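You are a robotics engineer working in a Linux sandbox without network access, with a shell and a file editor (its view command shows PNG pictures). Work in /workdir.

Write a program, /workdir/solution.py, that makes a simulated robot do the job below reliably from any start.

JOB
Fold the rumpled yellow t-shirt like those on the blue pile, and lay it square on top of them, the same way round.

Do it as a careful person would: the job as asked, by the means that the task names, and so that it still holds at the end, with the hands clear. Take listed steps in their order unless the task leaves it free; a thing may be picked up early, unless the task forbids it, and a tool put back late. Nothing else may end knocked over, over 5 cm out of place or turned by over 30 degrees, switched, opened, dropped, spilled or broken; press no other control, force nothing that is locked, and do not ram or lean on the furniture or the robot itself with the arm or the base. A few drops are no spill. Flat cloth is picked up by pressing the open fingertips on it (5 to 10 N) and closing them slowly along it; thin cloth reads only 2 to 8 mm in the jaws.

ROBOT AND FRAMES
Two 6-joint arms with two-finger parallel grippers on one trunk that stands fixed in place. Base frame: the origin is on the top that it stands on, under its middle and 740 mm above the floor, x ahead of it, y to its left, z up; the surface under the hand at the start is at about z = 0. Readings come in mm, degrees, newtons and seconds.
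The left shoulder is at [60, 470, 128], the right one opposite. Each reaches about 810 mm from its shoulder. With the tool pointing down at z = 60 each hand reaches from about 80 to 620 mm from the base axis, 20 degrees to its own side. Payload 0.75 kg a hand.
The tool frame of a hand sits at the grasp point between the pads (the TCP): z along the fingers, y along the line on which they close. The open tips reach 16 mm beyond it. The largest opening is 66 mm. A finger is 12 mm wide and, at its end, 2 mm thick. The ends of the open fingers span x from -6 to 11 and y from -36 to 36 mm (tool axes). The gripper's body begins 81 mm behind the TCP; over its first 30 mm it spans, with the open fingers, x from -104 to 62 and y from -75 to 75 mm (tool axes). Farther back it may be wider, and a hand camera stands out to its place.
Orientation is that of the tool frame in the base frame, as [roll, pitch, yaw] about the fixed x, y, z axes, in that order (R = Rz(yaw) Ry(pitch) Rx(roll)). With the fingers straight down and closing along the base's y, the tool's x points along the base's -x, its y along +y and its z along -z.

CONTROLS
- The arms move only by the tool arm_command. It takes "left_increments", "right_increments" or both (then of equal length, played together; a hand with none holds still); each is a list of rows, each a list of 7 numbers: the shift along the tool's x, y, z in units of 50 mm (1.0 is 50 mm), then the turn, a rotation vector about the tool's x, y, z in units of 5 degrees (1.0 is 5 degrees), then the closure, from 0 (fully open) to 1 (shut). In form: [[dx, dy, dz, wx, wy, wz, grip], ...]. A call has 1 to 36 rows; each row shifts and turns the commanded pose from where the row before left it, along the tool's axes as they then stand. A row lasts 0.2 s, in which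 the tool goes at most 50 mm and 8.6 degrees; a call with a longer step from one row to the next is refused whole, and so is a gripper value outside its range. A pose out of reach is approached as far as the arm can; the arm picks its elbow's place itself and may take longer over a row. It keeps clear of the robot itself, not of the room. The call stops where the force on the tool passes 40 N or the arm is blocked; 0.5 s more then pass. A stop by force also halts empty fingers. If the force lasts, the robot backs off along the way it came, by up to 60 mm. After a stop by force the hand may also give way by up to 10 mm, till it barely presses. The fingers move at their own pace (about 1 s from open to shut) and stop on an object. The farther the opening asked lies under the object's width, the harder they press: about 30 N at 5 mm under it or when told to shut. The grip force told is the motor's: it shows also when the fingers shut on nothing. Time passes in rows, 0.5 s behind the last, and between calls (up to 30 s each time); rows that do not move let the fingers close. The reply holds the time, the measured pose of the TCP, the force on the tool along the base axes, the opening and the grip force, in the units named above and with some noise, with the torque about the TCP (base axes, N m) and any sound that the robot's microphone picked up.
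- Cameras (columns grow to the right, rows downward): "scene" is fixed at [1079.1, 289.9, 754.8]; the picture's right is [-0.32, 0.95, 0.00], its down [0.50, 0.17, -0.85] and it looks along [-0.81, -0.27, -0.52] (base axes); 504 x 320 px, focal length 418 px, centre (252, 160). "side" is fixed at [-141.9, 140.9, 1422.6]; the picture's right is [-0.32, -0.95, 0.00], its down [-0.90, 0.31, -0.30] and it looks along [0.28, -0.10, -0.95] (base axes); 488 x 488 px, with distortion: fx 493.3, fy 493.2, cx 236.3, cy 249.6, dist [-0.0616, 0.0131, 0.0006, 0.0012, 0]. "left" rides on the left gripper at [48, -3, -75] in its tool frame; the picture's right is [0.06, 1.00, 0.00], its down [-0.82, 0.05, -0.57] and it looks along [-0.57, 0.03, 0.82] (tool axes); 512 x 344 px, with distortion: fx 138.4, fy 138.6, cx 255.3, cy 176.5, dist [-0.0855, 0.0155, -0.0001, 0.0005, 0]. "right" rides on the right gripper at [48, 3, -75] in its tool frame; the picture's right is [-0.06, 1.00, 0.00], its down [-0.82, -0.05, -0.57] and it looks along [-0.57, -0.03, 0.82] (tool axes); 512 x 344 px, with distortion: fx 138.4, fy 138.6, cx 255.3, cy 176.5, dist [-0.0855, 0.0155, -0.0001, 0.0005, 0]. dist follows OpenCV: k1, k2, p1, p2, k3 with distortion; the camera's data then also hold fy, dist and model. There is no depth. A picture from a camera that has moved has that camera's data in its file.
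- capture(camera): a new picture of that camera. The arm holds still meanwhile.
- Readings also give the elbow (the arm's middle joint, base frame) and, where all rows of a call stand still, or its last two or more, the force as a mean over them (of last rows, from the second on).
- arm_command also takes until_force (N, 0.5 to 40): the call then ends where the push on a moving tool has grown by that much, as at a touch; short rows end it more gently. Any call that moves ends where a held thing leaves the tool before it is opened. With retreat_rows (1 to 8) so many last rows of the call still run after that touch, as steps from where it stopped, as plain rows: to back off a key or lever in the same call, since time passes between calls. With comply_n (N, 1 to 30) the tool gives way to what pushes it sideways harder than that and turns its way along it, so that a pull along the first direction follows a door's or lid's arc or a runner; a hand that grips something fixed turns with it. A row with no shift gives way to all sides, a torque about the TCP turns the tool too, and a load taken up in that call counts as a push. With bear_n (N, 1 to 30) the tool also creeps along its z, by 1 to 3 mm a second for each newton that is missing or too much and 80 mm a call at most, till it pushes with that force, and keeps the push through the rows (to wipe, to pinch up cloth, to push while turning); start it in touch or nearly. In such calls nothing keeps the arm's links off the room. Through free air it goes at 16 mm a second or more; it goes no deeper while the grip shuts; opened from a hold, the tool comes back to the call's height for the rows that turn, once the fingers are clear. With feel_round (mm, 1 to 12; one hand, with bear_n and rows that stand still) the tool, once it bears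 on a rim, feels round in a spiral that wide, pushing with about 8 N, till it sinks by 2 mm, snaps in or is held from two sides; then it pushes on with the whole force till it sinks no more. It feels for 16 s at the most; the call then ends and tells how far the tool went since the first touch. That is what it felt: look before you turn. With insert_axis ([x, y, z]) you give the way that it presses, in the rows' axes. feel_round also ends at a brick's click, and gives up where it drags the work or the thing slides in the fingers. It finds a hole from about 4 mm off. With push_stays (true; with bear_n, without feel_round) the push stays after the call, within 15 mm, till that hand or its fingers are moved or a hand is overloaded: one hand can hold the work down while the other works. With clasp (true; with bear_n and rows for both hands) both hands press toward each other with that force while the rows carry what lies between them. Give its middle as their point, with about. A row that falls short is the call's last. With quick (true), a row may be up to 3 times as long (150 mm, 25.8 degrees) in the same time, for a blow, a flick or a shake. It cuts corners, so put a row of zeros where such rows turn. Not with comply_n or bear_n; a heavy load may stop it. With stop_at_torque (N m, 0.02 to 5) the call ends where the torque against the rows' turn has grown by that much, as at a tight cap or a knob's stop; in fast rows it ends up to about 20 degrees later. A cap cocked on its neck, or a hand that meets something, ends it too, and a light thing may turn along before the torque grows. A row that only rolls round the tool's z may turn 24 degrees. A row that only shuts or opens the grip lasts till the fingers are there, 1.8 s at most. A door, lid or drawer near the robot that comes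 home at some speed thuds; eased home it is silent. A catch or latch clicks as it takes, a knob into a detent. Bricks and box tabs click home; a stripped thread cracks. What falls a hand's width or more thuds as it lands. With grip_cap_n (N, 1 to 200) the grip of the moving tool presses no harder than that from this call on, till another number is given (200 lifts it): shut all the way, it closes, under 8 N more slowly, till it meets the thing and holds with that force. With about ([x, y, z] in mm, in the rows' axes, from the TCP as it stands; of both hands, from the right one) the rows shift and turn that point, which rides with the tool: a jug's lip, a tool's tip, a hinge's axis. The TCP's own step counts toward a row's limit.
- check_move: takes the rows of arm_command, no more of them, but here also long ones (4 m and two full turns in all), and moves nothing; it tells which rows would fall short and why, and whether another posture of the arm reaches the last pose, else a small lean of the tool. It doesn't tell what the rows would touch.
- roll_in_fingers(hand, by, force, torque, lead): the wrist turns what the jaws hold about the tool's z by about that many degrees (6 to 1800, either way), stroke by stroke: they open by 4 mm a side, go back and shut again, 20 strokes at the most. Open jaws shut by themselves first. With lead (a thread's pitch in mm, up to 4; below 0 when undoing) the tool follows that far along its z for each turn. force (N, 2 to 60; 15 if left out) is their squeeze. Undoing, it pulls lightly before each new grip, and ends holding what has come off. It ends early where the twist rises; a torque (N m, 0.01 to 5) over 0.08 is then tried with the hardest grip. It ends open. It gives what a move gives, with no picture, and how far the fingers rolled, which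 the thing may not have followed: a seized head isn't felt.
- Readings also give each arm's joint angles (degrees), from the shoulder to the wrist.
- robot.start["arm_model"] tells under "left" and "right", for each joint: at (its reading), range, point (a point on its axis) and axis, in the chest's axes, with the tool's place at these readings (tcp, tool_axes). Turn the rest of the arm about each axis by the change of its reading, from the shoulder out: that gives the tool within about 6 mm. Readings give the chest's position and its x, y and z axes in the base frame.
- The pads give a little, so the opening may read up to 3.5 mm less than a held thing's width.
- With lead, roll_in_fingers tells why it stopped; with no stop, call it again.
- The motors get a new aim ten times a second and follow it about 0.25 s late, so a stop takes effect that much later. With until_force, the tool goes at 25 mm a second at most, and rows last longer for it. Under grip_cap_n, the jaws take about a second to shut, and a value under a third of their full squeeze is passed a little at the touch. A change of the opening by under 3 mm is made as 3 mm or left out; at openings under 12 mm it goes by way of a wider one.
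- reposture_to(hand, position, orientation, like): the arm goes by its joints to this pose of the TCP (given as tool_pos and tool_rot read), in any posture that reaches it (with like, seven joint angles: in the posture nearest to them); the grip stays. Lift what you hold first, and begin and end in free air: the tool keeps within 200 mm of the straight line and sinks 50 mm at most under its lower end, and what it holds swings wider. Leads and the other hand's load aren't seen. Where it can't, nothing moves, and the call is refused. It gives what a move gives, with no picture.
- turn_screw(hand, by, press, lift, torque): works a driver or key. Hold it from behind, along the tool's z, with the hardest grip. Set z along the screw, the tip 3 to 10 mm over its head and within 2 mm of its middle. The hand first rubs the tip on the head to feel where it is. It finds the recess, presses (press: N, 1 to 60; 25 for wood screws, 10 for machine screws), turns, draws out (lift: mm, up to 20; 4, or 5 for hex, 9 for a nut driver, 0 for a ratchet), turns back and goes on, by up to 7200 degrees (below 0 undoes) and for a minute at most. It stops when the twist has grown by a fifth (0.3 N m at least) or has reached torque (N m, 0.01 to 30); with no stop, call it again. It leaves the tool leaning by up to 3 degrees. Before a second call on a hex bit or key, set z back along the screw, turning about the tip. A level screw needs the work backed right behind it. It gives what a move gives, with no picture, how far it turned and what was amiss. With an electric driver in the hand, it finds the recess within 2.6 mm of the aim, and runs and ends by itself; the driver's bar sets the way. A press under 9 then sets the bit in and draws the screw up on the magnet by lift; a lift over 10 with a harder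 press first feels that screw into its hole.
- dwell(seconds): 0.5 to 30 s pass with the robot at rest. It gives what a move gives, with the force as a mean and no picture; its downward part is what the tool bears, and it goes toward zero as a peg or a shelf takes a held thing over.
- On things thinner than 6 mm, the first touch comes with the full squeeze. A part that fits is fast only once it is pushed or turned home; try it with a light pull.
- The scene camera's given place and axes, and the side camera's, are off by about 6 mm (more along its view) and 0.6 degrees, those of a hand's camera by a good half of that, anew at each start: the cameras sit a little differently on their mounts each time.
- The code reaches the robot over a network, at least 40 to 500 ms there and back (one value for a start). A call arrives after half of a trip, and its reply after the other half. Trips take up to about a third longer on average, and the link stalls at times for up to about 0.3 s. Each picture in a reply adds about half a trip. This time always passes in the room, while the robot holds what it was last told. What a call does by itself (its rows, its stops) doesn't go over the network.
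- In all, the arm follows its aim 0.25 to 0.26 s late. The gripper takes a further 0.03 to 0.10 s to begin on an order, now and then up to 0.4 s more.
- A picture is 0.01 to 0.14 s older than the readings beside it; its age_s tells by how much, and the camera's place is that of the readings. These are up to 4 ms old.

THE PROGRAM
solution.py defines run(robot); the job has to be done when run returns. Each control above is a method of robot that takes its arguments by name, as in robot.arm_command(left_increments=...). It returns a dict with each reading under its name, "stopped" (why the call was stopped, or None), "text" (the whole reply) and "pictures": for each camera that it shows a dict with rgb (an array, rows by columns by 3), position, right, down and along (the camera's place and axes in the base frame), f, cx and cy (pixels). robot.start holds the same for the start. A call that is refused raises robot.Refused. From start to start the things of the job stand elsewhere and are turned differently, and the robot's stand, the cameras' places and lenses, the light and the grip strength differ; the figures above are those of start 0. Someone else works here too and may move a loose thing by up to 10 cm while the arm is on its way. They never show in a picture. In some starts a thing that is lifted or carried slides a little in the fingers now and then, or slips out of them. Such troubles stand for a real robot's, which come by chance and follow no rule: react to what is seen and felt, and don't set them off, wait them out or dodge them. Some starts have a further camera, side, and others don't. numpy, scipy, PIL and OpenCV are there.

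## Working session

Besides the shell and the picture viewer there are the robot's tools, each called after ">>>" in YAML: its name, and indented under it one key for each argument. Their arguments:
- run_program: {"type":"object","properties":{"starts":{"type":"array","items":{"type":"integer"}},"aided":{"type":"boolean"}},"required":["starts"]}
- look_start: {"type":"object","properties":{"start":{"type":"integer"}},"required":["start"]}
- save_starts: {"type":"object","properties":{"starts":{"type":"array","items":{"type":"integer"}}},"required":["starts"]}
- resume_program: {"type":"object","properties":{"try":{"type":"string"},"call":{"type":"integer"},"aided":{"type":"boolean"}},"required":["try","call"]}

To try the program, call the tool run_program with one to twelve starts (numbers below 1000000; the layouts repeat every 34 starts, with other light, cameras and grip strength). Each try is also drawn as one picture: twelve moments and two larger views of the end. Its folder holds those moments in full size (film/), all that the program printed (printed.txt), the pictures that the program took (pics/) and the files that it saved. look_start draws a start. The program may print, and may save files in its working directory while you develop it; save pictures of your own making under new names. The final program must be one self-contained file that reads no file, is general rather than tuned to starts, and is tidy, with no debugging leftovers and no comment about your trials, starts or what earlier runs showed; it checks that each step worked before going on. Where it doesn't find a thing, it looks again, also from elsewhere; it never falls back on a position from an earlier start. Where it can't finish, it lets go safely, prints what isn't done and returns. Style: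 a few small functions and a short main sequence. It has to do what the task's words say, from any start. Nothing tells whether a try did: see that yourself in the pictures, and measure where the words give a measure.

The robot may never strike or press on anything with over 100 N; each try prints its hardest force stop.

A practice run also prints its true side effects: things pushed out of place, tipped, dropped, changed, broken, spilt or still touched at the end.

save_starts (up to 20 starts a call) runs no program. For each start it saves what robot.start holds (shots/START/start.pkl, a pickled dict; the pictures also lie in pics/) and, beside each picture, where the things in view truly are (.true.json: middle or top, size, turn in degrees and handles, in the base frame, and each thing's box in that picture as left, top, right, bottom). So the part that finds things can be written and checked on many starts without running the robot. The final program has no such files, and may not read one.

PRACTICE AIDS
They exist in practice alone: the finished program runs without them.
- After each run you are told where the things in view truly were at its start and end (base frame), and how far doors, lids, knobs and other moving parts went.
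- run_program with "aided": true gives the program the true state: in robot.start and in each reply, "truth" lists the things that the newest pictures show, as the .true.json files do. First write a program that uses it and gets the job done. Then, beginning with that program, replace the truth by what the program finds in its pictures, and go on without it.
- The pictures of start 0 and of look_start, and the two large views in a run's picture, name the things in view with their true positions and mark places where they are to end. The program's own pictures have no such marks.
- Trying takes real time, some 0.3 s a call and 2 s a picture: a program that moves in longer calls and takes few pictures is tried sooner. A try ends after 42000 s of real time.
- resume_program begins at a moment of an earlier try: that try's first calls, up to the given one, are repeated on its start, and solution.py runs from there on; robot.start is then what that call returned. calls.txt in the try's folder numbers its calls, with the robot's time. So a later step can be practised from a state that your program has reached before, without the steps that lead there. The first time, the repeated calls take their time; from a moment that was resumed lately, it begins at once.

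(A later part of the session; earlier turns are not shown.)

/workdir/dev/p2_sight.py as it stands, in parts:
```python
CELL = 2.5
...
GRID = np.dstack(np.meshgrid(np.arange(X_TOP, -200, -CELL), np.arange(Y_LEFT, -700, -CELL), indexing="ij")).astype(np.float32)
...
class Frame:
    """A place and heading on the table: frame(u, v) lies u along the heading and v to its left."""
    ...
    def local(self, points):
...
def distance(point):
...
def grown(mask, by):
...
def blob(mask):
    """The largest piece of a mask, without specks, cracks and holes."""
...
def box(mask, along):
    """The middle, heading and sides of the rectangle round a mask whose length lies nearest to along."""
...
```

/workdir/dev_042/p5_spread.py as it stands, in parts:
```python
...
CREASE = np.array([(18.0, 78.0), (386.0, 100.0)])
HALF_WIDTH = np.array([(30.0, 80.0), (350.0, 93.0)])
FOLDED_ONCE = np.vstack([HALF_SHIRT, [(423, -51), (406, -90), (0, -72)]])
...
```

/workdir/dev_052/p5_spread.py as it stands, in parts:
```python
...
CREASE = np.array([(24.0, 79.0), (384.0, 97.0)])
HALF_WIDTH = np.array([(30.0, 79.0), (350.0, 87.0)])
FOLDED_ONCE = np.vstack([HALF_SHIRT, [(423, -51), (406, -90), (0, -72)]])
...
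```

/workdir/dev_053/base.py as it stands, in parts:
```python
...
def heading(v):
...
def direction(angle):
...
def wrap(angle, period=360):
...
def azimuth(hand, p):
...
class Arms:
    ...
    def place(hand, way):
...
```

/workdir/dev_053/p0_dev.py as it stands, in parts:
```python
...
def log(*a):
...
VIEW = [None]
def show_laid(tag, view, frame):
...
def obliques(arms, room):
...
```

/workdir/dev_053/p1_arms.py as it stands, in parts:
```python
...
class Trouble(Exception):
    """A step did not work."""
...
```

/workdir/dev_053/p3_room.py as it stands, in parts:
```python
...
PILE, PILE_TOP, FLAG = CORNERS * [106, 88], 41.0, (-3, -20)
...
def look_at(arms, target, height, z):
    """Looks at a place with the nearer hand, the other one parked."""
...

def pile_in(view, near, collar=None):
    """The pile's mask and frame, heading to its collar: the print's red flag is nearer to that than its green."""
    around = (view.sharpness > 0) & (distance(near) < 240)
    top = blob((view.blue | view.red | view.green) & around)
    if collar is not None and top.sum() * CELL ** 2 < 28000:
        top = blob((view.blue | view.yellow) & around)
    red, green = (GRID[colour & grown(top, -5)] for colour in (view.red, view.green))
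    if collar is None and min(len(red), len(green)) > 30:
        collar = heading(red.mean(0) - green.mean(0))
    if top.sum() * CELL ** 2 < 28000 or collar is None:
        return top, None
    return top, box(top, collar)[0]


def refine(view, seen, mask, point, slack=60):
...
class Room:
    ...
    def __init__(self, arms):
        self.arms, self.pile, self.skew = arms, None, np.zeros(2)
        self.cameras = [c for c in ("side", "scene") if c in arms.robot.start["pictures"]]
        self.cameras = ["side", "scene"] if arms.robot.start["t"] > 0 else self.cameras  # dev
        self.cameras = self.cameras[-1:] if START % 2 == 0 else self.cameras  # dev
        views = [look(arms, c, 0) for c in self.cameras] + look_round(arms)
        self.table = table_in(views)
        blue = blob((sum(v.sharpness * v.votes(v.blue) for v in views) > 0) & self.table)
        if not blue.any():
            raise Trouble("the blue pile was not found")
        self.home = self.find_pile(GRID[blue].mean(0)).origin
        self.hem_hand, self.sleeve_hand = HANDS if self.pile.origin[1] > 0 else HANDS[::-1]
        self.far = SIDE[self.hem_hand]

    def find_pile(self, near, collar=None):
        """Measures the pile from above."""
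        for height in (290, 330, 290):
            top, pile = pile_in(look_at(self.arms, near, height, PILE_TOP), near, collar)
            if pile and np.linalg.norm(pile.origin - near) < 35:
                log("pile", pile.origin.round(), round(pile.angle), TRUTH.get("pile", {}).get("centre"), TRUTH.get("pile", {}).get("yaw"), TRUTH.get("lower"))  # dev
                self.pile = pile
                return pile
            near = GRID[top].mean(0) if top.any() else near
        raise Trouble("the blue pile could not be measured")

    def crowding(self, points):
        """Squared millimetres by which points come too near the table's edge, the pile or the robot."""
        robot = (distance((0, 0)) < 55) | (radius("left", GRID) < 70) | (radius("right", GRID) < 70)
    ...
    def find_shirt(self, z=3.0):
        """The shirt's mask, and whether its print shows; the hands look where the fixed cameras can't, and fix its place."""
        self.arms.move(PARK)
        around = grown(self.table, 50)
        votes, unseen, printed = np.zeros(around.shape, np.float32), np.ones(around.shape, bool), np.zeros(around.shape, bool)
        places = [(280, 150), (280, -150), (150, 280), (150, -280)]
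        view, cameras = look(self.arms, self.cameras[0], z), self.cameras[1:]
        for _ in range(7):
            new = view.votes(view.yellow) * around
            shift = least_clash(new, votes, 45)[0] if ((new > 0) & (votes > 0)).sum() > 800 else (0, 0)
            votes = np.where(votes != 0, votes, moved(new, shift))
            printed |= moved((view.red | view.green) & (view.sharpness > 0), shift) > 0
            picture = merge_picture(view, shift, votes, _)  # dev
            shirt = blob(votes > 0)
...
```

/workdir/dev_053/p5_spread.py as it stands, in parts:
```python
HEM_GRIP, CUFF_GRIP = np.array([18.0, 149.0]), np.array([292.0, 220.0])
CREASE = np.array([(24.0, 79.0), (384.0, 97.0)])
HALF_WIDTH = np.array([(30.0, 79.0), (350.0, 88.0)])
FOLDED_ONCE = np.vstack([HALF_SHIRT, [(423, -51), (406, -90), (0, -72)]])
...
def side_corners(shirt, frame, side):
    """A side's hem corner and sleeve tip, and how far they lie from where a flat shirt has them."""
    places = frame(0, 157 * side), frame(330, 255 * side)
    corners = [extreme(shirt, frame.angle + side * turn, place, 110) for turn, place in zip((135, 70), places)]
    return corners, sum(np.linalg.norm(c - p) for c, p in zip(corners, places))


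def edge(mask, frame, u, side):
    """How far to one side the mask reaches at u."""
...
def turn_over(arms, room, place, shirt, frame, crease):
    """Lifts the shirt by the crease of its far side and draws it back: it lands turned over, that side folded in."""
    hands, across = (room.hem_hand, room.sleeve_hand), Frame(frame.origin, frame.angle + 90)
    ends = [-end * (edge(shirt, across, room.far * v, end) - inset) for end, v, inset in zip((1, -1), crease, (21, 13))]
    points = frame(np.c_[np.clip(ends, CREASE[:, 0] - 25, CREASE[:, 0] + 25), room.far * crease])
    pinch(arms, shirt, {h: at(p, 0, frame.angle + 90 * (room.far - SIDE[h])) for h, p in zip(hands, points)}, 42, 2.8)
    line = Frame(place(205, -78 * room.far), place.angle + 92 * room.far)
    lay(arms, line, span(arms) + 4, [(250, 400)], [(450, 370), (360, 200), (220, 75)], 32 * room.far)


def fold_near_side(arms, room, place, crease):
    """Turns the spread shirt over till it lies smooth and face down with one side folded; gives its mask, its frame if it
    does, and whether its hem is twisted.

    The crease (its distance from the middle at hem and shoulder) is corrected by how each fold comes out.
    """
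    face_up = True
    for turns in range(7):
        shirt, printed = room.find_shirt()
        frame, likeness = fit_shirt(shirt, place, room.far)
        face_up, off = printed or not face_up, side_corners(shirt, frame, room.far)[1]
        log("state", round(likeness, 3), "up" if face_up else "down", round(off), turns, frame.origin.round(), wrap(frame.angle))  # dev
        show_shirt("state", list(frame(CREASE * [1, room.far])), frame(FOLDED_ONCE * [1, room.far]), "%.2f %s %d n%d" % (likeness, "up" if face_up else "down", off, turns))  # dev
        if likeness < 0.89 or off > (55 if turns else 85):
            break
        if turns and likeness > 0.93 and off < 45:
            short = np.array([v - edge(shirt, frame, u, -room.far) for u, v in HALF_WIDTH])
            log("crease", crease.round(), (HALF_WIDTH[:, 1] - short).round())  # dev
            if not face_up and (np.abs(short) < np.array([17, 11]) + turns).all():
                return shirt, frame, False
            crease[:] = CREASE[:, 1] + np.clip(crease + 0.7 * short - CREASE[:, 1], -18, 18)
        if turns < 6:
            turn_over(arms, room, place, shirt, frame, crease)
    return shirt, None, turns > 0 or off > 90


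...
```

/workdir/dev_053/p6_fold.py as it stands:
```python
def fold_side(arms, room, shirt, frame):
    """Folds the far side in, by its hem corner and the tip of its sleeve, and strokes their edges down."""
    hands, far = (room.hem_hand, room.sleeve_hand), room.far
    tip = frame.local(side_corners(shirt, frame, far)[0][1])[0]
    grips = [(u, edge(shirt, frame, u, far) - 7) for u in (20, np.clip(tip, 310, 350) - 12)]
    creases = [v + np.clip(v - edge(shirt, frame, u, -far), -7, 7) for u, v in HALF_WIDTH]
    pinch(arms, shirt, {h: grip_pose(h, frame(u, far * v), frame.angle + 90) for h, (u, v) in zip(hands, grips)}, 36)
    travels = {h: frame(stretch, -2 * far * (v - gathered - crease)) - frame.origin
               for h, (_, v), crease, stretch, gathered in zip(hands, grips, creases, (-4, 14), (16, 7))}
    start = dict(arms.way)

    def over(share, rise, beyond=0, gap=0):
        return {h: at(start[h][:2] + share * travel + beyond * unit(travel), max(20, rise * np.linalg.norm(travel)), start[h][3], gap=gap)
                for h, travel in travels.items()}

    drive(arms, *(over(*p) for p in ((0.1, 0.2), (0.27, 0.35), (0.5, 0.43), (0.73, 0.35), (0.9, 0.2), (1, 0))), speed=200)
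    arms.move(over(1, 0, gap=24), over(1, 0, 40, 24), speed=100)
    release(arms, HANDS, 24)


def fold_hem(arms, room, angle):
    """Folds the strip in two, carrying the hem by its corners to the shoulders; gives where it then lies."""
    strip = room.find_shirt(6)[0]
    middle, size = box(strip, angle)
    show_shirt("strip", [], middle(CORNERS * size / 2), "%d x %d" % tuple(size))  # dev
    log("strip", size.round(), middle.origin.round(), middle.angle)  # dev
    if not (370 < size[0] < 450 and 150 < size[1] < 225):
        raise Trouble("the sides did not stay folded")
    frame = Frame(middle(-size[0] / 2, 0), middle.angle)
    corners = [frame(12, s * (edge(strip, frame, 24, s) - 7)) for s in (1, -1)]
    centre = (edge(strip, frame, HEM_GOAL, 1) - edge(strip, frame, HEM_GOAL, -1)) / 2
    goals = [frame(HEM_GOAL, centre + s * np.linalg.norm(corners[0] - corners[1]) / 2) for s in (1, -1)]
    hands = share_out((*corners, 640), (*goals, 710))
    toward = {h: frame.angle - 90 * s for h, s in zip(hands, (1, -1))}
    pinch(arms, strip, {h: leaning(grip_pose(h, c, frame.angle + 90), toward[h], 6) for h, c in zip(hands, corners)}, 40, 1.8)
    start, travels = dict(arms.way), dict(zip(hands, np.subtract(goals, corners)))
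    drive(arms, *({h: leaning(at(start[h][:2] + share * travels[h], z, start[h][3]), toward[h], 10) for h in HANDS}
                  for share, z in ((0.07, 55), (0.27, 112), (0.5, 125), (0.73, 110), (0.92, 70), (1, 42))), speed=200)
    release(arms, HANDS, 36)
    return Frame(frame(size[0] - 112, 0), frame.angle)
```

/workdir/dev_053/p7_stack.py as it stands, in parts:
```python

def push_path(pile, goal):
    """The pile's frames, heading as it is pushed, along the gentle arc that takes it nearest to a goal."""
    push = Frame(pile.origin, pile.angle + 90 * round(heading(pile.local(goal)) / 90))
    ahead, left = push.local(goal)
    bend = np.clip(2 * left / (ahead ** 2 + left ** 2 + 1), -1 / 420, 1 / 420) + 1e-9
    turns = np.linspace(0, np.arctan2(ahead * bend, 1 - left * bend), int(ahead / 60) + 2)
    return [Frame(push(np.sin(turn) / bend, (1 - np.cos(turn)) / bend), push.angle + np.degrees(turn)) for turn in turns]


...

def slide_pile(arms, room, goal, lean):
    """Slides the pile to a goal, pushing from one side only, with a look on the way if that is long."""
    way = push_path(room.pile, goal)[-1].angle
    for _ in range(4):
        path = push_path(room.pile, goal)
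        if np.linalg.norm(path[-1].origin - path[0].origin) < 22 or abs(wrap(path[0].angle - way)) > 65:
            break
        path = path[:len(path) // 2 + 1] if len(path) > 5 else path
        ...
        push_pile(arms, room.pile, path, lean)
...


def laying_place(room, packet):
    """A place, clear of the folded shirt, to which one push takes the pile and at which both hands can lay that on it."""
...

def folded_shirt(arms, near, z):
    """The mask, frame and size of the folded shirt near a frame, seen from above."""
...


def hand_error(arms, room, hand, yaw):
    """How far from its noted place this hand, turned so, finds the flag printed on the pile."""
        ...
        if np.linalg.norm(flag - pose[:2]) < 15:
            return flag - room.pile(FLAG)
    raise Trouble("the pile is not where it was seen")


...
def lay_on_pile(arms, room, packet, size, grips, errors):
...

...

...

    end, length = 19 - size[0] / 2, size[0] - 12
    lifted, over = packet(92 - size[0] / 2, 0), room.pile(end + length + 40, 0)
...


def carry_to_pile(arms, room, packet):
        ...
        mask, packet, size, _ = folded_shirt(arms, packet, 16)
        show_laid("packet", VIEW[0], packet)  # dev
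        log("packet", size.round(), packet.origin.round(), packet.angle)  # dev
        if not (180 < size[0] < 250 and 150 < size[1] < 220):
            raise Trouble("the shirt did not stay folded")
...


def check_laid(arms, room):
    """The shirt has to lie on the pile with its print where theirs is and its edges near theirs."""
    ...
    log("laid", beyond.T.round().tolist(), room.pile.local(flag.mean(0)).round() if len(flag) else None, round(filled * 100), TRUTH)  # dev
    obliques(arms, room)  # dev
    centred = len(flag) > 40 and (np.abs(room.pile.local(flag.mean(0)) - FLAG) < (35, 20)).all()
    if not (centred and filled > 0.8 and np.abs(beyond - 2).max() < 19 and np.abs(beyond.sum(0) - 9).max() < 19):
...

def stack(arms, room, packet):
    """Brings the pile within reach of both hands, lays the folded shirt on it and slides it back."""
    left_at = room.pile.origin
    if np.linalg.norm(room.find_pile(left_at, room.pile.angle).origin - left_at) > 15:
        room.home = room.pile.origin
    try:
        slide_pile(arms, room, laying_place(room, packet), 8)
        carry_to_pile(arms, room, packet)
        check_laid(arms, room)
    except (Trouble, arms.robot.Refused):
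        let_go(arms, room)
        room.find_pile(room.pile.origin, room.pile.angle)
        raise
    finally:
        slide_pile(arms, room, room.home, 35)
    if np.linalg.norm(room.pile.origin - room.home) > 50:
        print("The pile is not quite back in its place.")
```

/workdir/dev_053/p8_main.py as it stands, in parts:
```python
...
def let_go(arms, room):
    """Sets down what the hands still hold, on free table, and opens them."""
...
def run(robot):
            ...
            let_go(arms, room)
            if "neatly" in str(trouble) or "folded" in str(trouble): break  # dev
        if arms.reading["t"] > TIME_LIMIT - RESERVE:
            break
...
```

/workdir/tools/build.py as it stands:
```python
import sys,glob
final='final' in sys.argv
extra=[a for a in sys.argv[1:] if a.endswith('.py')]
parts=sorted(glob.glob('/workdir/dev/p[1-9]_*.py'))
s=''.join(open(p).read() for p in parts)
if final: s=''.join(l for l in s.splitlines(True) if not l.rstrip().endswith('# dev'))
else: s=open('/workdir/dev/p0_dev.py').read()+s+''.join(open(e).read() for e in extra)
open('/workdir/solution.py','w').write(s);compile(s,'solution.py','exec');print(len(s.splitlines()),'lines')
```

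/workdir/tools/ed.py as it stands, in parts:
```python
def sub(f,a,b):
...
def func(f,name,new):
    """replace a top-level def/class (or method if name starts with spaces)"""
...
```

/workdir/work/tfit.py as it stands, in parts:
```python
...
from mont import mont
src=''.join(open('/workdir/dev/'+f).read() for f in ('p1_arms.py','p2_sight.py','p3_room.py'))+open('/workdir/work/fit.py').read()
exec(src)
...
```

```bash
cd /workdir; cat > /tmp/e.py <<'EOF'
import sys; sys.path.insert(0,'tools')
from ed import *
# spreading
sub('p5_spread.py','(384.0, 97.0)','(384.0, 92.0)')
sub('p5_spread.py','(350.0, 88.0)','(350.0, 87.0)')
sub('p5_spread.py','(30.0, 79.0)','(30.0, 80.0)')
sub('p5_spread.py','[(250, 400)], [(450, 370), (360, 200)','[(250, 410)], [(470, 400), (360, 200)')
sub('p5_spread.py','and how far they lie from where a flat shirt has them','and how far each lies from where a flat shirt has it')
sub('p5_spread.py','return corners, sum(np.linalg.norm(c - p) for c, p in zip(corners, places))','return corners, np.linalg.norm(np.subtract(corners, places), axis=1)')
sub('p5_spread.py','"down", round(off), turns,','"down", "%d+%d" % tuple(off), turns,')
sub('p5_spread.py','else "down", off, turns))','else "down", off.sum(), turns))')
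sub('p5_spread.py','if likeness < 0.89 or off > (55 if turns else 85):','if likeness < 0.89 or off[0] > (42 if turns else 65):')
sub('p5_spread.py','and off < 45:','and off.sum() < 45:')
sub('p5_spread.py','turns > 0 or off > 90','turns > 0 or off.sum() > 90')
# side fold
sub('p6_fold.py','''creases = [v + np.clip(v - edge(shirt, frame, u, -far), -7, 7) for u, v in HALF_WIDTH]''','''creases = [v + (v - edge(shirt, frame, u, -far)) / 2 for u, v in HALF_WIDTH]''')
sub('p6_fold.py','(16, 7))}','(16, 12))}')
sub('p6_fold.py','max(20, rise *','max(20 + 0.4 * beyond, rise *')
sub('p6_fold.py','over(1, 0, 40, 24)','over(1, 0, 35, 24)')
sub('p6_fold.py','''    return Frame(frame(size[0] - 112, 0), frame.angle)
''','''    _, packet, size, _ = folded_shirt(arms, Frame(frame(size[0] - 112, 0), frame.angle), 16)
    show_laid("packet", VIEW[0], packet)  # dev
    log("packet", size.round(), packet.origin.round(), packet.angle)  # dev
    if not (190 < size[0] < 228 and 165 < size[1] < 196):
        raise Trouble("the shirt did not come out the size of those on the pile")
    return packet
''')
s=open('dev/p7_stack.py').read(); a=s.index('def folded_shirt'); b=s.index('def hand_error'); f=s[a:b]; open('dev/p7_stack.py','w').write(s[:a]+s[b:])
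sub('p6_fold.py','def fold_hem',f+'def fold_hem')
sub('p7_stack.py','''        show_laid("packet", VIEW[0], packet)  # dev
        log("packet", size.round(), packet.origin.round(), packet.angle)  # dev
''','')
# pile
func('p7_stack.py','push_path','''
def push_path(pile, goal, angle=None):
    """The pile's frames, heading as it is pushed, along two gentle arcs that take it nearest to a goal, and to an angle if given."""
    path = [Frame(pile.origin, pile.angle + 90 * round(heading(pile.local(goal)) / 90))]
    ahead, left = path[0].local(goal)
    weight, turn = (0, 0) if angle is None else (100, np.radians(wrap(angle - pile.angle)))
    half, count = np.hypot(ahead, np.clip(left, -ahead / 3, ahead / 3)) / 2, int(ahead / 120) + 1
    turns = np.linalg.lstsq([(1.5 * half, 0.5 * half), (weight, weight), (45, -45)], (left, weight * turn, 0), rcond=None)[0]
    for step in np.repeat(np.degrees(np.clip(turns, -half / 420, half / 420)) / count, count):
        path.append(Frame(path[-1](half / count * direction(step / 2)), path[-1].angle + step))
    return path
''')
sub('p7_stack.py','def slide_pile(arms, room, goal, lean):','def slide_pile(arms, room, lean, *goal):')
sub('p7_stack.py','way = push_path(room.pile, goal)','way = push_path(room.pile, *goal)')
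sub('p7_stack.py','        path = push_path(room.pile, goal)','        path = push_path(room.pile, *goal)')
sub('p7_stack.py','end, length = 19 -','end, length = 23 -')
sub('p7_stack.py','return flag - room.pile(FLAG)','return flag - room.pile(FLAG) - 6 * direction(azimuth(hand, flag))')
func('p7_stack.py','stack','''
def stack(arms, room, packet):
    """Brings the pile within reach of both hands, lays the folded shirt on it and slides it back."""
    left_at = room.pile.origin
    if np.linalg.norm(room.find_pile(left_at, room.pile.angle).origin - left_at) > 25:
        room.home = room.pile
    try:
        slide_pile(arms, room, 8, laying_place(room, packet))
        carry_to_pile(arms, room, packet)
        check_laid(arms, room)
    except (Trouble, arms.robot.Refused):
        let_go(arms, room)
        raise
    finally:
        room.find_pile(room.pile.origin, room.pile.angle)
        slide_pile(arms, room, 35, room.home.origin, room.home.angle)
    if np.linalg.norm(room.pile.origin - room.home.origin) > 50:
        print("The pile is not quite back in its place.")
''')
sub('p3_room.py','self.home = self.find_pile(GRID[blue].mean(0)).origin','self.home = self.find_pile(GRID[blue].mean(0))')
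sub('p3_room.py','self.arms, self.pile, self.skew = arms, None, np.zeros(2)','self.arms, self.pile, self.cover, self.skew = arms, None, None, np.zeros(2)')
func('p3_room.py','    find_pile','''
    def find_pile(self, near, collar=None):
        """Measures the pile from above; once the shirt covers it, by that and by how the two lay when first seen together."""
        for height in (290, 330, 290):
            top, seen, covered = pile_in(look_at(self.arms, near, height, PILE_TOP), near, collar)
            if seen and np.linalg.norm(seen.origin - near) < 35:
                self.cover = covered and (self.cover or Frame(seen.local(self.pile.origin), self.pile.angle - seen.angle))
                self.pile = Frame(seen(self.cover.origin), seen.angle + self.cover.angle) if covered else seen
                log("pile", self.pile.origin.round(), round(self.pile.angle), TRUTH.get("pile", {}).get("centre"), TRUTH.get("pile", {}).get("yaw"), TRUTH.get("lower"))  # dev
                return self.pile
            near = GRID[top].mean(0) if top.any() else near
        raise Trouble("the blue pile could not be measured")
''')
func('p3_room.py','pile_in','''
def pile_in(view, near, collar=None):
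    """The pile's mask, its frame and whether the shirt covers it. It heads to the collar, as from the print's green to its red flag."""
    around = (view.sharpness > 0) & (distance(near) < 240)
    top = blob((view.blue | view.red | view.green) & around)
    covered = collar is not None and (top & ~view.yellow).sum() * CELL ** 2 < 28000
    if covered:
        top = blob((view.blue | view.yellow) & around)
    red, green = (GRID[colour & grown(top, -5)] for colour in (view.red, view.green))
    if collar is None and min(len(red), len(green)) > 30:
        collar = heading(red.mean(0) - green.mean(0))
    found = top.sum() * CELL ** 2 > 28000 and collar is not None
    return top, box(top, collar)[0] if found else None, covered
''')
sub('p3_room.py','places = [(280, 150), (280, -150), (150, 280), (150, -280)]','places = [self.pile.origin] * bool(self.cover) + [(280, 150), (280, -150), (150, 280), (150, -280)]')
sub('p7_stack.py','    obliques(arms, room)  # dev\n','')
sub('p8_main.py','''            if "neatly" in str(trouble) or "folded" in str(trouble): break  # dev
''','')
sub('p8_main.py','340, 60','560, 170')
EOF
python /tmp/e.py; sed -i 's/"%.2f %s %d n%d"/"%.2f %s %d n%d"/' dev/p5_spread.py; python tools/build.py; for n in 0 1 4 12 3; do timeout 200 python tools/sim.py $n 2>&1 | grep "push\|pile\|TROU\|Error\|laid\|line"; done
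```

```text
1295 lines
 pile [ 414. -370.] 46 None None None
 pile [ 414. -370.] 46 None None None
 push to [ 332. -276.] 37
 pile [ 333. -275.] 36 None None None
 push to [ 265. -170.] 29
 pile [ 265. -170.] 29 None None None
 laid [[5.0, 5.0], [5.0, 5.0]] [ -4. -19.] 92 {}
 pile [ 265. -170.] 29 None None None
 push to [ 333. -275.] 37
 pile [ 339. -270.] 36 None None None
 push to [ 417. -367.] 44
 pile [ 418. -366.] 44 None None None
The shirt is folded and lies on the pile.
 pile [ 486. -441.] 47 None None None
 pile [ 485. -441.] 46 None None None
 push to [ 367. -313.] 39
 pile [ 367. -313.] 39 None None None
 push to [ 265. -170.] 32
 pile [ 264. -170.] 32 None None None
 laid [[6.0, 3.0], [4.0, 5.0]] [ -3. -20.] 93 {}
 pile [ 264. -170.] 32 None None None
 push to [ 366. -313.] 39
 pile [ 365. -313.] 39 None None None
 push to [ 485. -441.] 47
 pile [ 488. -443.] 46 None None None
The shirt is folded and lies on the pile.
 pile [513. 414.] 136 None None None
 pile [513. 414.] 136 None None None
 push to [406. 281.] 146
 pile [406. 281.] 147 None None None
 push to [325. 130.] 157
 pile [325. 130.] 157 None None None
 laid [[6.0, 6.0], [7.0, 3.0]] [ -4. -19.] 93 {}
 pile [325. 130.] 157 None None None
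 push to [405. 280.] 147
 pile [407. 282.] 147 None None None
 push to [513. 414.] 136
 pile [518. 418.] 136 None None None
The shirt is folded and lies on the pile.
 pile [218. 204.] 181 None None None
 pile [218. 204.] 181 None None None
 push to [237.  89.] 197
 pile [237.  88.] 197 None None None
 laid [[5.0, 6.0], [5.0, 4.0]] [ -3. -20.] 98 {}
 pile [237.  88.] 197 None None None
 push to [218. 204.] 181
 pile [218. 205.] 181 None None None
The shirt is folded and lies on the pile.
 pile [118. 204.] 181 None None None
 pile [118. 204.] 181 None None None
 push to [285. 190.] 169
 pile [284. 190.] 169 None None None
 laid [[5.0, 7.0], [4.0, 4.0]] [ -3. -20.] 92 {}
 pile [284. 190.] 169 None None None
 push to [118. 204.] 181
 pile [117. 203.] 181 None None None
The shirt is folded and lies on the pile.
```

```bash
cd /workdir; python tools/build.py; rm -rf dev_054; cp -r dev dev_054
```

```text
1295 lines
```

>>> run_program:
  starts: [238,273,243,278,276,279,249,252,254,264,241,284]
  aided: true

```text
start 238: the program ran to its end; ended at 570 s after 267 calls; force stops 0; side effects: none; picture: runs/054_start238/film.png
truly, at the start (base frame, mm): yellow t-shirt middle [85.0, -151.0, 28.0], its own corners (two of the hem, then the upper outer ends) [[40.0, -199.0, 2.0], [131.0, -213.0, 2.0], [169.0, -199.0, 1.0], [-8.0, -152.0, 1.0]], the middle of its top edge [149.0, -72.0, 2.0], 20% lying open; folded blue t-shirt middle [415.0, -370.0, 31.0], turned -44.0 degrees; folded blue t-shirt middle [420.0, -377.0, 10.0], turned -46.0 degrees
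truly, at the end (base frame, mm): yellow t-shirt middle [169.0, 44.0, 12.0], its own corners (two of the hem, then the upper outer ends) [[238.0, -131.0, 2.0], [93.0, -161.0, 7.0], [108.0, 166.0, 27.0], [52.0, 160.0, 8.0]], the middle of its top edge [242.0, 228.0, 2.0], 43% lying open; folded blue t-shirt middle [415.0, -370.0, 31.0], turned -44.0 degrees; folded blue t-shirt middle [420.0, -377.0, 10.0], turned -46.0 degrees
Not done: the shirt could not be laid flat in time.

start 273: the program ran to its end; ended at 366 s after 186 calls; force stops 0; side effects: none; picture: runs/054_start273/film.png
truly, at the start (base frame, mm): yellow t-shirt middle [166.0, -180.0, 28.0], its own corners (two of the hem, then the upper outer ends) [[127.0, -233.0, 2.0], [219.0, -236.0, 2.0], [255.0, -217.0, 1.0], [73.0, -192.0, 1.0]], the middle of its top edge [220.0, -93.0, 2.0], 20% lying open; folded blue t-shirt middle [485.0, -441.0, 31.0], turned -44.0 degrees; folded blue t-shirt middle [491.0, -448.0, 10.0], turned -46.0 degrees
truly, at the end (base frame, mm): yellow t-shirt middle [474.0, -441.0, 55.0], its own corners (two of the hem, then the upper outer ends) [[516.0, -333.0, 46.0], [565.0, -415.0, 47.0], [480.0, -367.0, 57.0], [516.0, -459.0, 58.0]], the middle of its top edge [557.0, -366.0, 44.0], 26% lying open; folded blue t-shirt middle [473.0, -438.0, 31.0], turned -46.0 degrees; folded blue t-shirt middle [477.0, -443.0, 10.0], turned -46.0 degrees
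The shirt is folded and lies on the pile.

start 243: the program ran to its end; ended at 751 s after 311 calls; force stops 0; side effects: none; picture: runs/054_start243/film.png
truly, at the start (base frame, mm): yellow t-shirt middle [156.0, -196.0, 28.0], its own corners (two of the hem, then the upper outer ends) [[91.0, -207.0, 2.0], [154.0, -274.0, 2.0], [193.0, -285.0, 1.0], [81.0, -140.0, 1.0]], the middle of its top edge [255.0, -173.0, 2.0], 20% lying open; folded blue t-shirt middle [485.0, -441.0, 31.0], turned -44.0 degrees; folded blue t-shirt middle [491.0, -447.0, 10.0], turned -46.0 degrees
truly, at the end (base frame, mm): yellow t-shirt middle [258.0, 53.0, 8.0], its own corners (two of the hem, then the upper outer ends) [[201.0, -159.0, 7.0], [321.0, -172.0, 2.0], [357.0, 121.0, 1.0], [287.0, 171.0, 11.0]], the middle of its top edge [238.0, 248.0, 2.0], 63% lying open; folded blue t-shirt middle [485.0, -441.0, 31.0], turned -44.0 degrees; folded blue t-shirt middle [491.0, -447.0, 10.0], turned -46.0 degrees
Not done: the shirt could not be laid flat in time.

start 278: the program ran to its end; ended at 698 s after 345 calls; force stops 0; side effects: none; picture: runs/054_start278/film.png
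truly, at the start (base frame, mm): yellow t-shirt middle [201.0, -123.0, 28.0], its own corners (two of the hem, then the upper outer ends) [[152.0, -166.0, 2.0], [241.0, -189.0, 2.0], [281.0, -178.0, 1.0], [108.0, -116.0, 1.0]], the middle of its top edge [272.0, -49.0, 2.0], 20% lying open; folded blue t-shirt middle [485.0, -441.0, 31.0], turned -44.0 degrees; folded blue t-shirt middle [491.0, -447.0, 10.0], turned -46.0 degrees
truly, at the end (base frame, mm): yellow t-shirt middle [491.0, -431.0, 57.0], its own corners (two of the hem, then the upper outer ends) [[534.0, -326.0, 47.0], [568.0, -379.0, 50.0], [502.0, -359.0, 66.0], [545.0, -437.0, 62.0]], the middle of its top edge [563.0, -350.0, 46.0], 26% lying open; folded blue t-shirt middle [486.0, -423.0, 31.0], turned -44.0 degrees; folded blue t-shirt middle [479.0, -415.0, 10.0], turned -41.0 degrees
The shirt is folded and lies on the pile.

start 276: the program ran to its end; ended at 568 s after 273 calls; force stops 0; side effects: none; picture: runs/054_start276/film.png
truly, at the start (base frame, mm): yellow t-shirt middle [273.0, 103.0, 28.0], its own corners (two of the hem, then the upper outer ends) [[313.0, 51.0, 2.0], [343.0, 137.0, 2.0], [335.0, 178.0, 1.0], [259.0, 11.0, 1.0]], the middle of its top edge [206.0, 180.0, 2.0], 20% lying open; folded blue t-shirt middle [512.0, 414.0, 31.0], turned 46.0 degrees; folded blue t-shirt middle [518.0, 420.0, 10.0], turned 44.0 degrees
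truly, at the end (base frame, mm): yellow t-shirt middle [157.0, -55.0, 6.0], its own corners (two of the hem, then the upper outer ends) [[21.0, -286.0, 13.0], [238.0, -108.0, 2.0], [98.0, 212.0, 17.0], [337.0, -197.0, 5.0]], the middle of its top edge [276.0, 56.0, 2.0], 66% lying open; sale sign middle [332.0, 658.0, 71.0], turned 45.0 degrees; folded blue t-shirt middle [513.0, 405.0, 31.0], turned 45.0 degrees; folded blue t-shirt middle [514.0, 406.0, 10.0], turned 45.0 degrees
Not done: the shirt could not be laid flat in time.

start 279: the program ran to its end; ended at 424 s after 230 calls; force stops 0; side effects: none; picture: runs/054_start279/film.png
truly, at the start (base frame, mm): yellow t-shirt middle [284.0, 148.0, 28.0], its own corners (two of the hem, then the upper outer ends) [[325.0, 97.0, 2.0], [353.0, 184.0, 2.0], [344.0, 224.0, 1.0], [272.0, 55.0, 1.0]], the middle of its top edge [215.0, 223.0, 2.0], 21% lying open; folded blue t-shirt middle [512.0, 414.0, 31.0], turned 46.0 degrees; folded blue t-shirt middle [518.0, 420.0, 10.0], turned 44.0 degrees; sale sign middle [332.0, 658.0, 71.0], turned 45.0 degrees
truly, at the end (base frame, mm): yellow t-shirt middle [168.0, 124.0, 35.0], its own corners (two of the hem, then the upper outer ends) [[117.0, 221.0, 3.0], [153.0, 105.0, 1.0], [158.0, 190.0, 36.0], [178.0, 144.0, 24.0]], the middle of its top edge [207.0, 199.0, 8.0], 16% lying open; sale sign middle [332.0, 658.0, 71.0], turned 45.0 degrees; folded blue t-shirt middle [509.0, 402.0, 31.0], turned 44.0 degrees; folded blue t-shirt middle [512.0, 405.0, 10.0], turned 44.0 degrees
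Not done: the hands would meet.

start 249: the program ran to its end; ended at 290 s after 165 calls; force stops 0; side effects: none; picture: runs/054_start249/film.png
truly, at the start (base frame, mm): yellow t-shirt middle [278.0, 112.0, 28.0], its own corners (two of the hem, then the upper outer ends) [[317.0, 59.0, 2.0], [348.0, 146.0, 2.0], [341.0, 186.0, 1.0], [262.0, 20.0, 1.0]], the middle of its top edge [212.0, 189.0, 2.0], 20% lying open; folded blue t-shirt middle [512.0, 414.0, 31.0], turned 46.0 degrees; folded blue t-shirt middle [518.0, 420.0, 10.0], turned 44.0 degrees; sale sign middle [332.0, 658.0, 71.0], turned 45.0 degrees
truly, at the end (base frame, mm): yellow t-shirt middle [509.0, 400.0, 54.0], its own corners (two of the hem, then the upper outer ends) [[398.0, 425.0, 44.0], [498.0, 519.0, 47.0], [442.0, 427.0, 51.0], [504.0, 464.0, 67.0]], the middle of its top edge [441.0, 487.0, 43.0], 28% lying open; sale sign middle [332.0, 658.0, 71.0], turned 45.0 degrees; folded blue t-shirt middle [508.0, 405.0, 31.0], turned 47.0 degrees; folded blue t-shirt middle [509.0, 410.0, 10.0], turned 46.0 degrees
The shirt is folded and lies on the pile.

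start 252: the program ran to its end; ended at 565 s after 282 calls; force stops 0; side effects: none; picture: runs/054_start252/film.png
truly, at the start (base frame, mm): yellow t-shirt middle [230.0, 131.0, 28.0], its own corners (two of the hem, then the upper outer ends) [[238.0, 66.0, 2.0], [307.0, 127.0, 2.0], [320.0, 166.0, 1.0], [172.0, 58.0, 1.0]], the middle of its top edge [209.0, 231.0, 2.0], 21% lying open; folded blue t-shirt middle [512.0, 414.0, 31.0], turned 46.0 degrees; folded blue t-shirt middle [518.0, 420.0, 10.0], turned 44.0 degrees; sale sign middle [332.0, 658.0, 71.0], turned 45.0 degrees
truly, at the end (base frame, mm): yellow t-shirt middle [157.0, -67.0, 7.0], its own corners (two of the hem, then the upper outer ends) [[273.0, -60.0, 9.0], [131.0, 187.0, 20.0], [364.0, 6.0, 1.0], [55.0, -284.0, 28.0]], the middle of its top edge [224.0, -213.0, 2.0], 60% lying open; sale sign middle [332.0, 658.0, 71.0], turned 45.0 degrees; folded blue t-shirt middle [512.0, 414.0, 31.0], turned 46.0 degrees; folded blue t-shirt middle [518.0, 420.0, 10.0], turned 44.0 degrees
Not done: the shirt could not be laid flat in time.

start 254: the program ran to its end; ended at 337 s after 165 calls; force stops 0; side effects: none; picture: runs/054_start254/film.png
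truly, at the start (base frame, mm): yellow t-shirt middle [270.0, 119.0, 28.0], its own corners (two of the hem, then the upper outer ends) [[322.0, 80.0, 2.0], [327.0, 172.0, 2.0], [309.0, 208.0, 1.0], [282.0, 27.0, 1.0]], the middle of its top edge [184.0, 174.0, 2.0], 20% lying open; folded blue t-shirt middle [512.0, 414.0, 31.0], turned 46.0 degrees; folded blue t-shirt middle [518.0, 420.0, 10.0], turned 44.0 degrees
truly, at the end (base frame, mm): yellow t-shirt middle [511.0, 401.0, 56.0], its own corners (two of the hem, then the upper outer ends) [[401.0, 423.0, 47.0], [477.0, 522.0, 51.0], [439.0, 396.0, 54.0], [528.0, 461.0, 61.0]], the middle of its top edge [434.0, 467.0, 45.0], 25% lying open; sale sign middle [332.0, 658.0, 71.0], turned 45.0 degrees; folded blue t-shirt middle [514.0, 403.0, 31.0], turned 46.0 degrees; folded blue t-shirt middle [511.0, 401.0, 10.0], turned 45.0 degrees
The shirt is folded and lies on the pile.

start 264: the program ran to its end; ended at 286 s after 159 calls; force stops 0; side effects: none; picture: runs/054_start264/film.png
truly, at the start (base frame, mm): yellow t-shirt middle [134.0, -257.0, 28.0], its own corners (two of the hem, then the upper outer ends) [[199.0, -267.0, 2.0], [161.0, -184.0, 2.0], [127.0, -161.0, 1.0], [188.0, -334.0, 1.0]], the middle of its top edge [33.0, -248.0, 2.0], 20% lying open; folded blue t-shirt middle [119.0, 205.0, 31.0], turned 91.0 degrees; folded blue t-shirt middle [120.0, 213.0, 10.0], turned 89.0 degrees
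truly, at the end (base frame, mm): yellow t-shirt middle [120.0, 211.0, 55.0], its own corners (two of the hem, then the upper outer ends) [[32.0, 181.0, 50.0], [23.0, 267.0, 47.0], [65.0, 159.0, 60.0], [70.0, 251.0, 62.0]], the middle of its top edge [13.0, 192.0, 44.0], 27% lying open; folded blue t-shirt middle [122.0, 216.0, 31.0], turned 94.0 degrees; folded blue t-shirt middle [110.0, 215.0, 10.0], turned 92.0 degrees
The shirt is folded and lies on the pile.

start 241: the program ran to its end; ended at 568 s after 281 calls; force stops 0; side effects: none; picture: runs/054_start241/film.png
truly, at the start (base frame, mm): yellow t-shirt middle [141.0, -199.0, 28.0], its own corners (two of the hem, then the upper outer ends) [[197.0, -234.0, 2.0], [194.0, -142.0, 2.0], [173.0, -107.0, 1.0], [160.0, -290.0, 1.0]], the middle of its top edge [52.0, -151.0, 2.0], 21% lying open; folded blue t-shirt middle [119.0, 205.0, 31.0], turned 91.0 degrees; folded blue t-shirt middle [120.0, 213.0, 10.0], turned 89.0 degrees
truly, at the end (base frame, mm): yellow t-shirt middle [126.0, 196.0, 54.0], its own corners (two of the hem, then the upper outer ends) [[42.0, 135.0, 45.0], [18.0, 247.0, 53.0], [80.0, 142.0, 50.0], [74.0, 229.0, 53.0]], the middle of its top edge [18.0, 176.0, 43.0], 28% lying open; folded blue t-shirt middle [125.0, 203.0, 31.0], turned 94.0 degrees; folded blue t-shirt middle [117.0, 207.0, 10.0], turned 93.0 degrees
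Not done: the shirt does not lie neatly on the pile.

start 284: the program ran to its end; ended at 642 s after 285 calls; force stops 0; side effects: none; picture: runs/054_start284/film.png
truly, at the start (base frame, mm): yellow t-shirt middle [222.0, -189.0, 28.0], its own corners (two of the hem, then the upper outer ends) [[282.0, -216.0, 2.0], [266.0, -126.0, 2.0], [240.0, -94.0, 1.0], [254.0, -277.0, 1.0]], the middle of its top edge [127.0, -155.0, 2.0], 20% lying open; folded blue t-shirt middle [219.0, 205.0, 31.0], turned 91.0 degrees; folded blue t-shirt middle [220.0, 213.0, 10.0], turned 89.0 degrees
truly, at the end (base frame, mm): yellow t-shirt middle [143.0, -93.0, 12.0], its own corners (two of the hem, then the upper outer ends) [[81.0, -278.0, 11.0], [75.0, -225.0, 33.0], [195.0, 43.0, 12.0], [332.0, -73.0, 10.0]], the middle of its top edge [133.0, 84.0, 5.0], 45% lying open; folded blue t-shirt middle [219.0, 205.0, 31.0], turned 91.0 degrees; folded blue t-shirt middle [220.0, 213.0, 10.0], turned 89.0 degrees
Not done: the shirt could not be laid flat in time.
```

```bash
cd /workdir; python tools/seq.py 054; python tools/dm.py 054 all state 10 0.46; cp view/a.png view/b.png; python tools/laid2.py 054
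```

```text
238 t569 side0/31 OPEN side2/65 0:67d/47+117 side0/75 OPEN side0/75 OPEN side2/87 0:94u/16+9 1:96d/12+18(109,78) 2:93u/16+38 3:86d/64+81 side0/86 OPEN side2/70 0:66d/78+109 !uld not be laid flat in time!
241 t568 side0/29 OPEN side0/73 OPEN side1/90 OPEN side2/86 0:90d/44+7 1:96u/47+14 side2/107 OPEN side2/87 0:83u/12+7 side2/101 0:95d/39+12 1:97u/3+11(65,80) 2:96d/2+15(85,92) strip424x178 packet207x176 g6.7/8.1 LAID[[16,2],[21,-4]] [ 11 -12] 83 !s not lie neatly on the pile!
243 t750 side0/29 OPEN side2/85 0:95u/10+8 1:93d/7+73 2:91u/10+80 3:95d/5+28(85,67) 4:90u/12+95 5:93d/3+71 6:88u/16+66 side2/100 OPEN side0/82 OPEN side0/77 OPEN side2/91 0:93u/3+14 1:92d/9+82 2:90u/6+96 3:92d/8+69 4:95u/3+36(68,55) 5:94d/13+47 6:91u/3+87 !uld not be laid flat in time!
249 t290 side0/30 OPEN side2/91 0:93u/18+13 1:97d/8+12(95,82) strip425x179 packet212x180 g8.8/8.1 LAID[[10,6],[13,14]] [  3 -13] 86
252 t564 side0/30 OPEN side1/113 OPEN side2/96 0:88u/62+8 side2/120 0:91d/49+11 1:86u/108+48 side2/103 OPEN side0/86 OPEN side0/87 OPEN side0/76 OPEN !uld not be laid flat in time!
254 t336 side0/32 OPEN side2/90 0:91u/22+20 1:96d/13+3(91,81) strip421x179 packet199x179 g7.8/7.6 LAID[[8,1],[14,-3]] [ 6 -8] 86
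264 t286 side0/30 OPEN side2/85 0:90u/4+12 1:96d/13+4(88,85) strip410x176 packet200x178 g7.2/8.8 LAID[[9,-2],[12,4]] [20 -9] 89
273 t365 side0/31 OPEN side2/90 0:97d/2+23 1:96u/7+12(90,83) 2:96d/6+21(77,89) strip428x178 packet203x174 g8.2/7.2 LAID[[14,-2],[-3,15]] [  4 -33] 88
276 t567 side0/35 OPEN side2/95 0:92u/14+15 1:98d/9+7(93,92) strip422x194 packet206x194 g7.4/6.7 LAID[[9,2],[15,14]] [  5 -15] 88 !s not lie neatly on the pile! side0/57 OPEN side2/79 0:80d/79+58 side0/124 OPEN !uld not be laid flat in time!
278 t697 side0/36 OPEN side2/66 0:89u/101+15 side1/107 OPEN side2/67 0:59u/6+167 side0/56 OPEN side2/75 0:76d/108+35 side0/80 OPEN side2/108 0:90d/25+11 1:94u/3+22(53,101) 2:98d/9+16(108,91) 3:96u/3+13(90,69) 4:96d/7+20(74,91) strip421x181 packet202x185 g6.7/6.1 LAID[[12,-2],[-5,10]] [  8 -35] 90
279 t424 side0/29 OPEN side2/87 0:94u/20+8 1:97d/6+10(86,95) strip428x184 packet213x191 g8.2/7.8 LAID[[8,5],[21,-0]] [ 2 -7] 88 !s not lie neatly on the pile! side0/45 miss !the hands would meet! side0/24 !the hands would meet!
284 t641 side0/35 miss miss OPEN side2/90 0:88u/24+12 side2/121 0:95d/6+26 1:92u/12+60 2:89d/4+95 3:93u/4+31(80,54) 4:88d/11+92 side0/98 OPEN side2/90 0:93u/30+10 1:96d/15+17(82,107) 2:95u/15+13(71,100) 3:88d/17+92 side0/105 OPEN !uld not be laid flat in time!
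```

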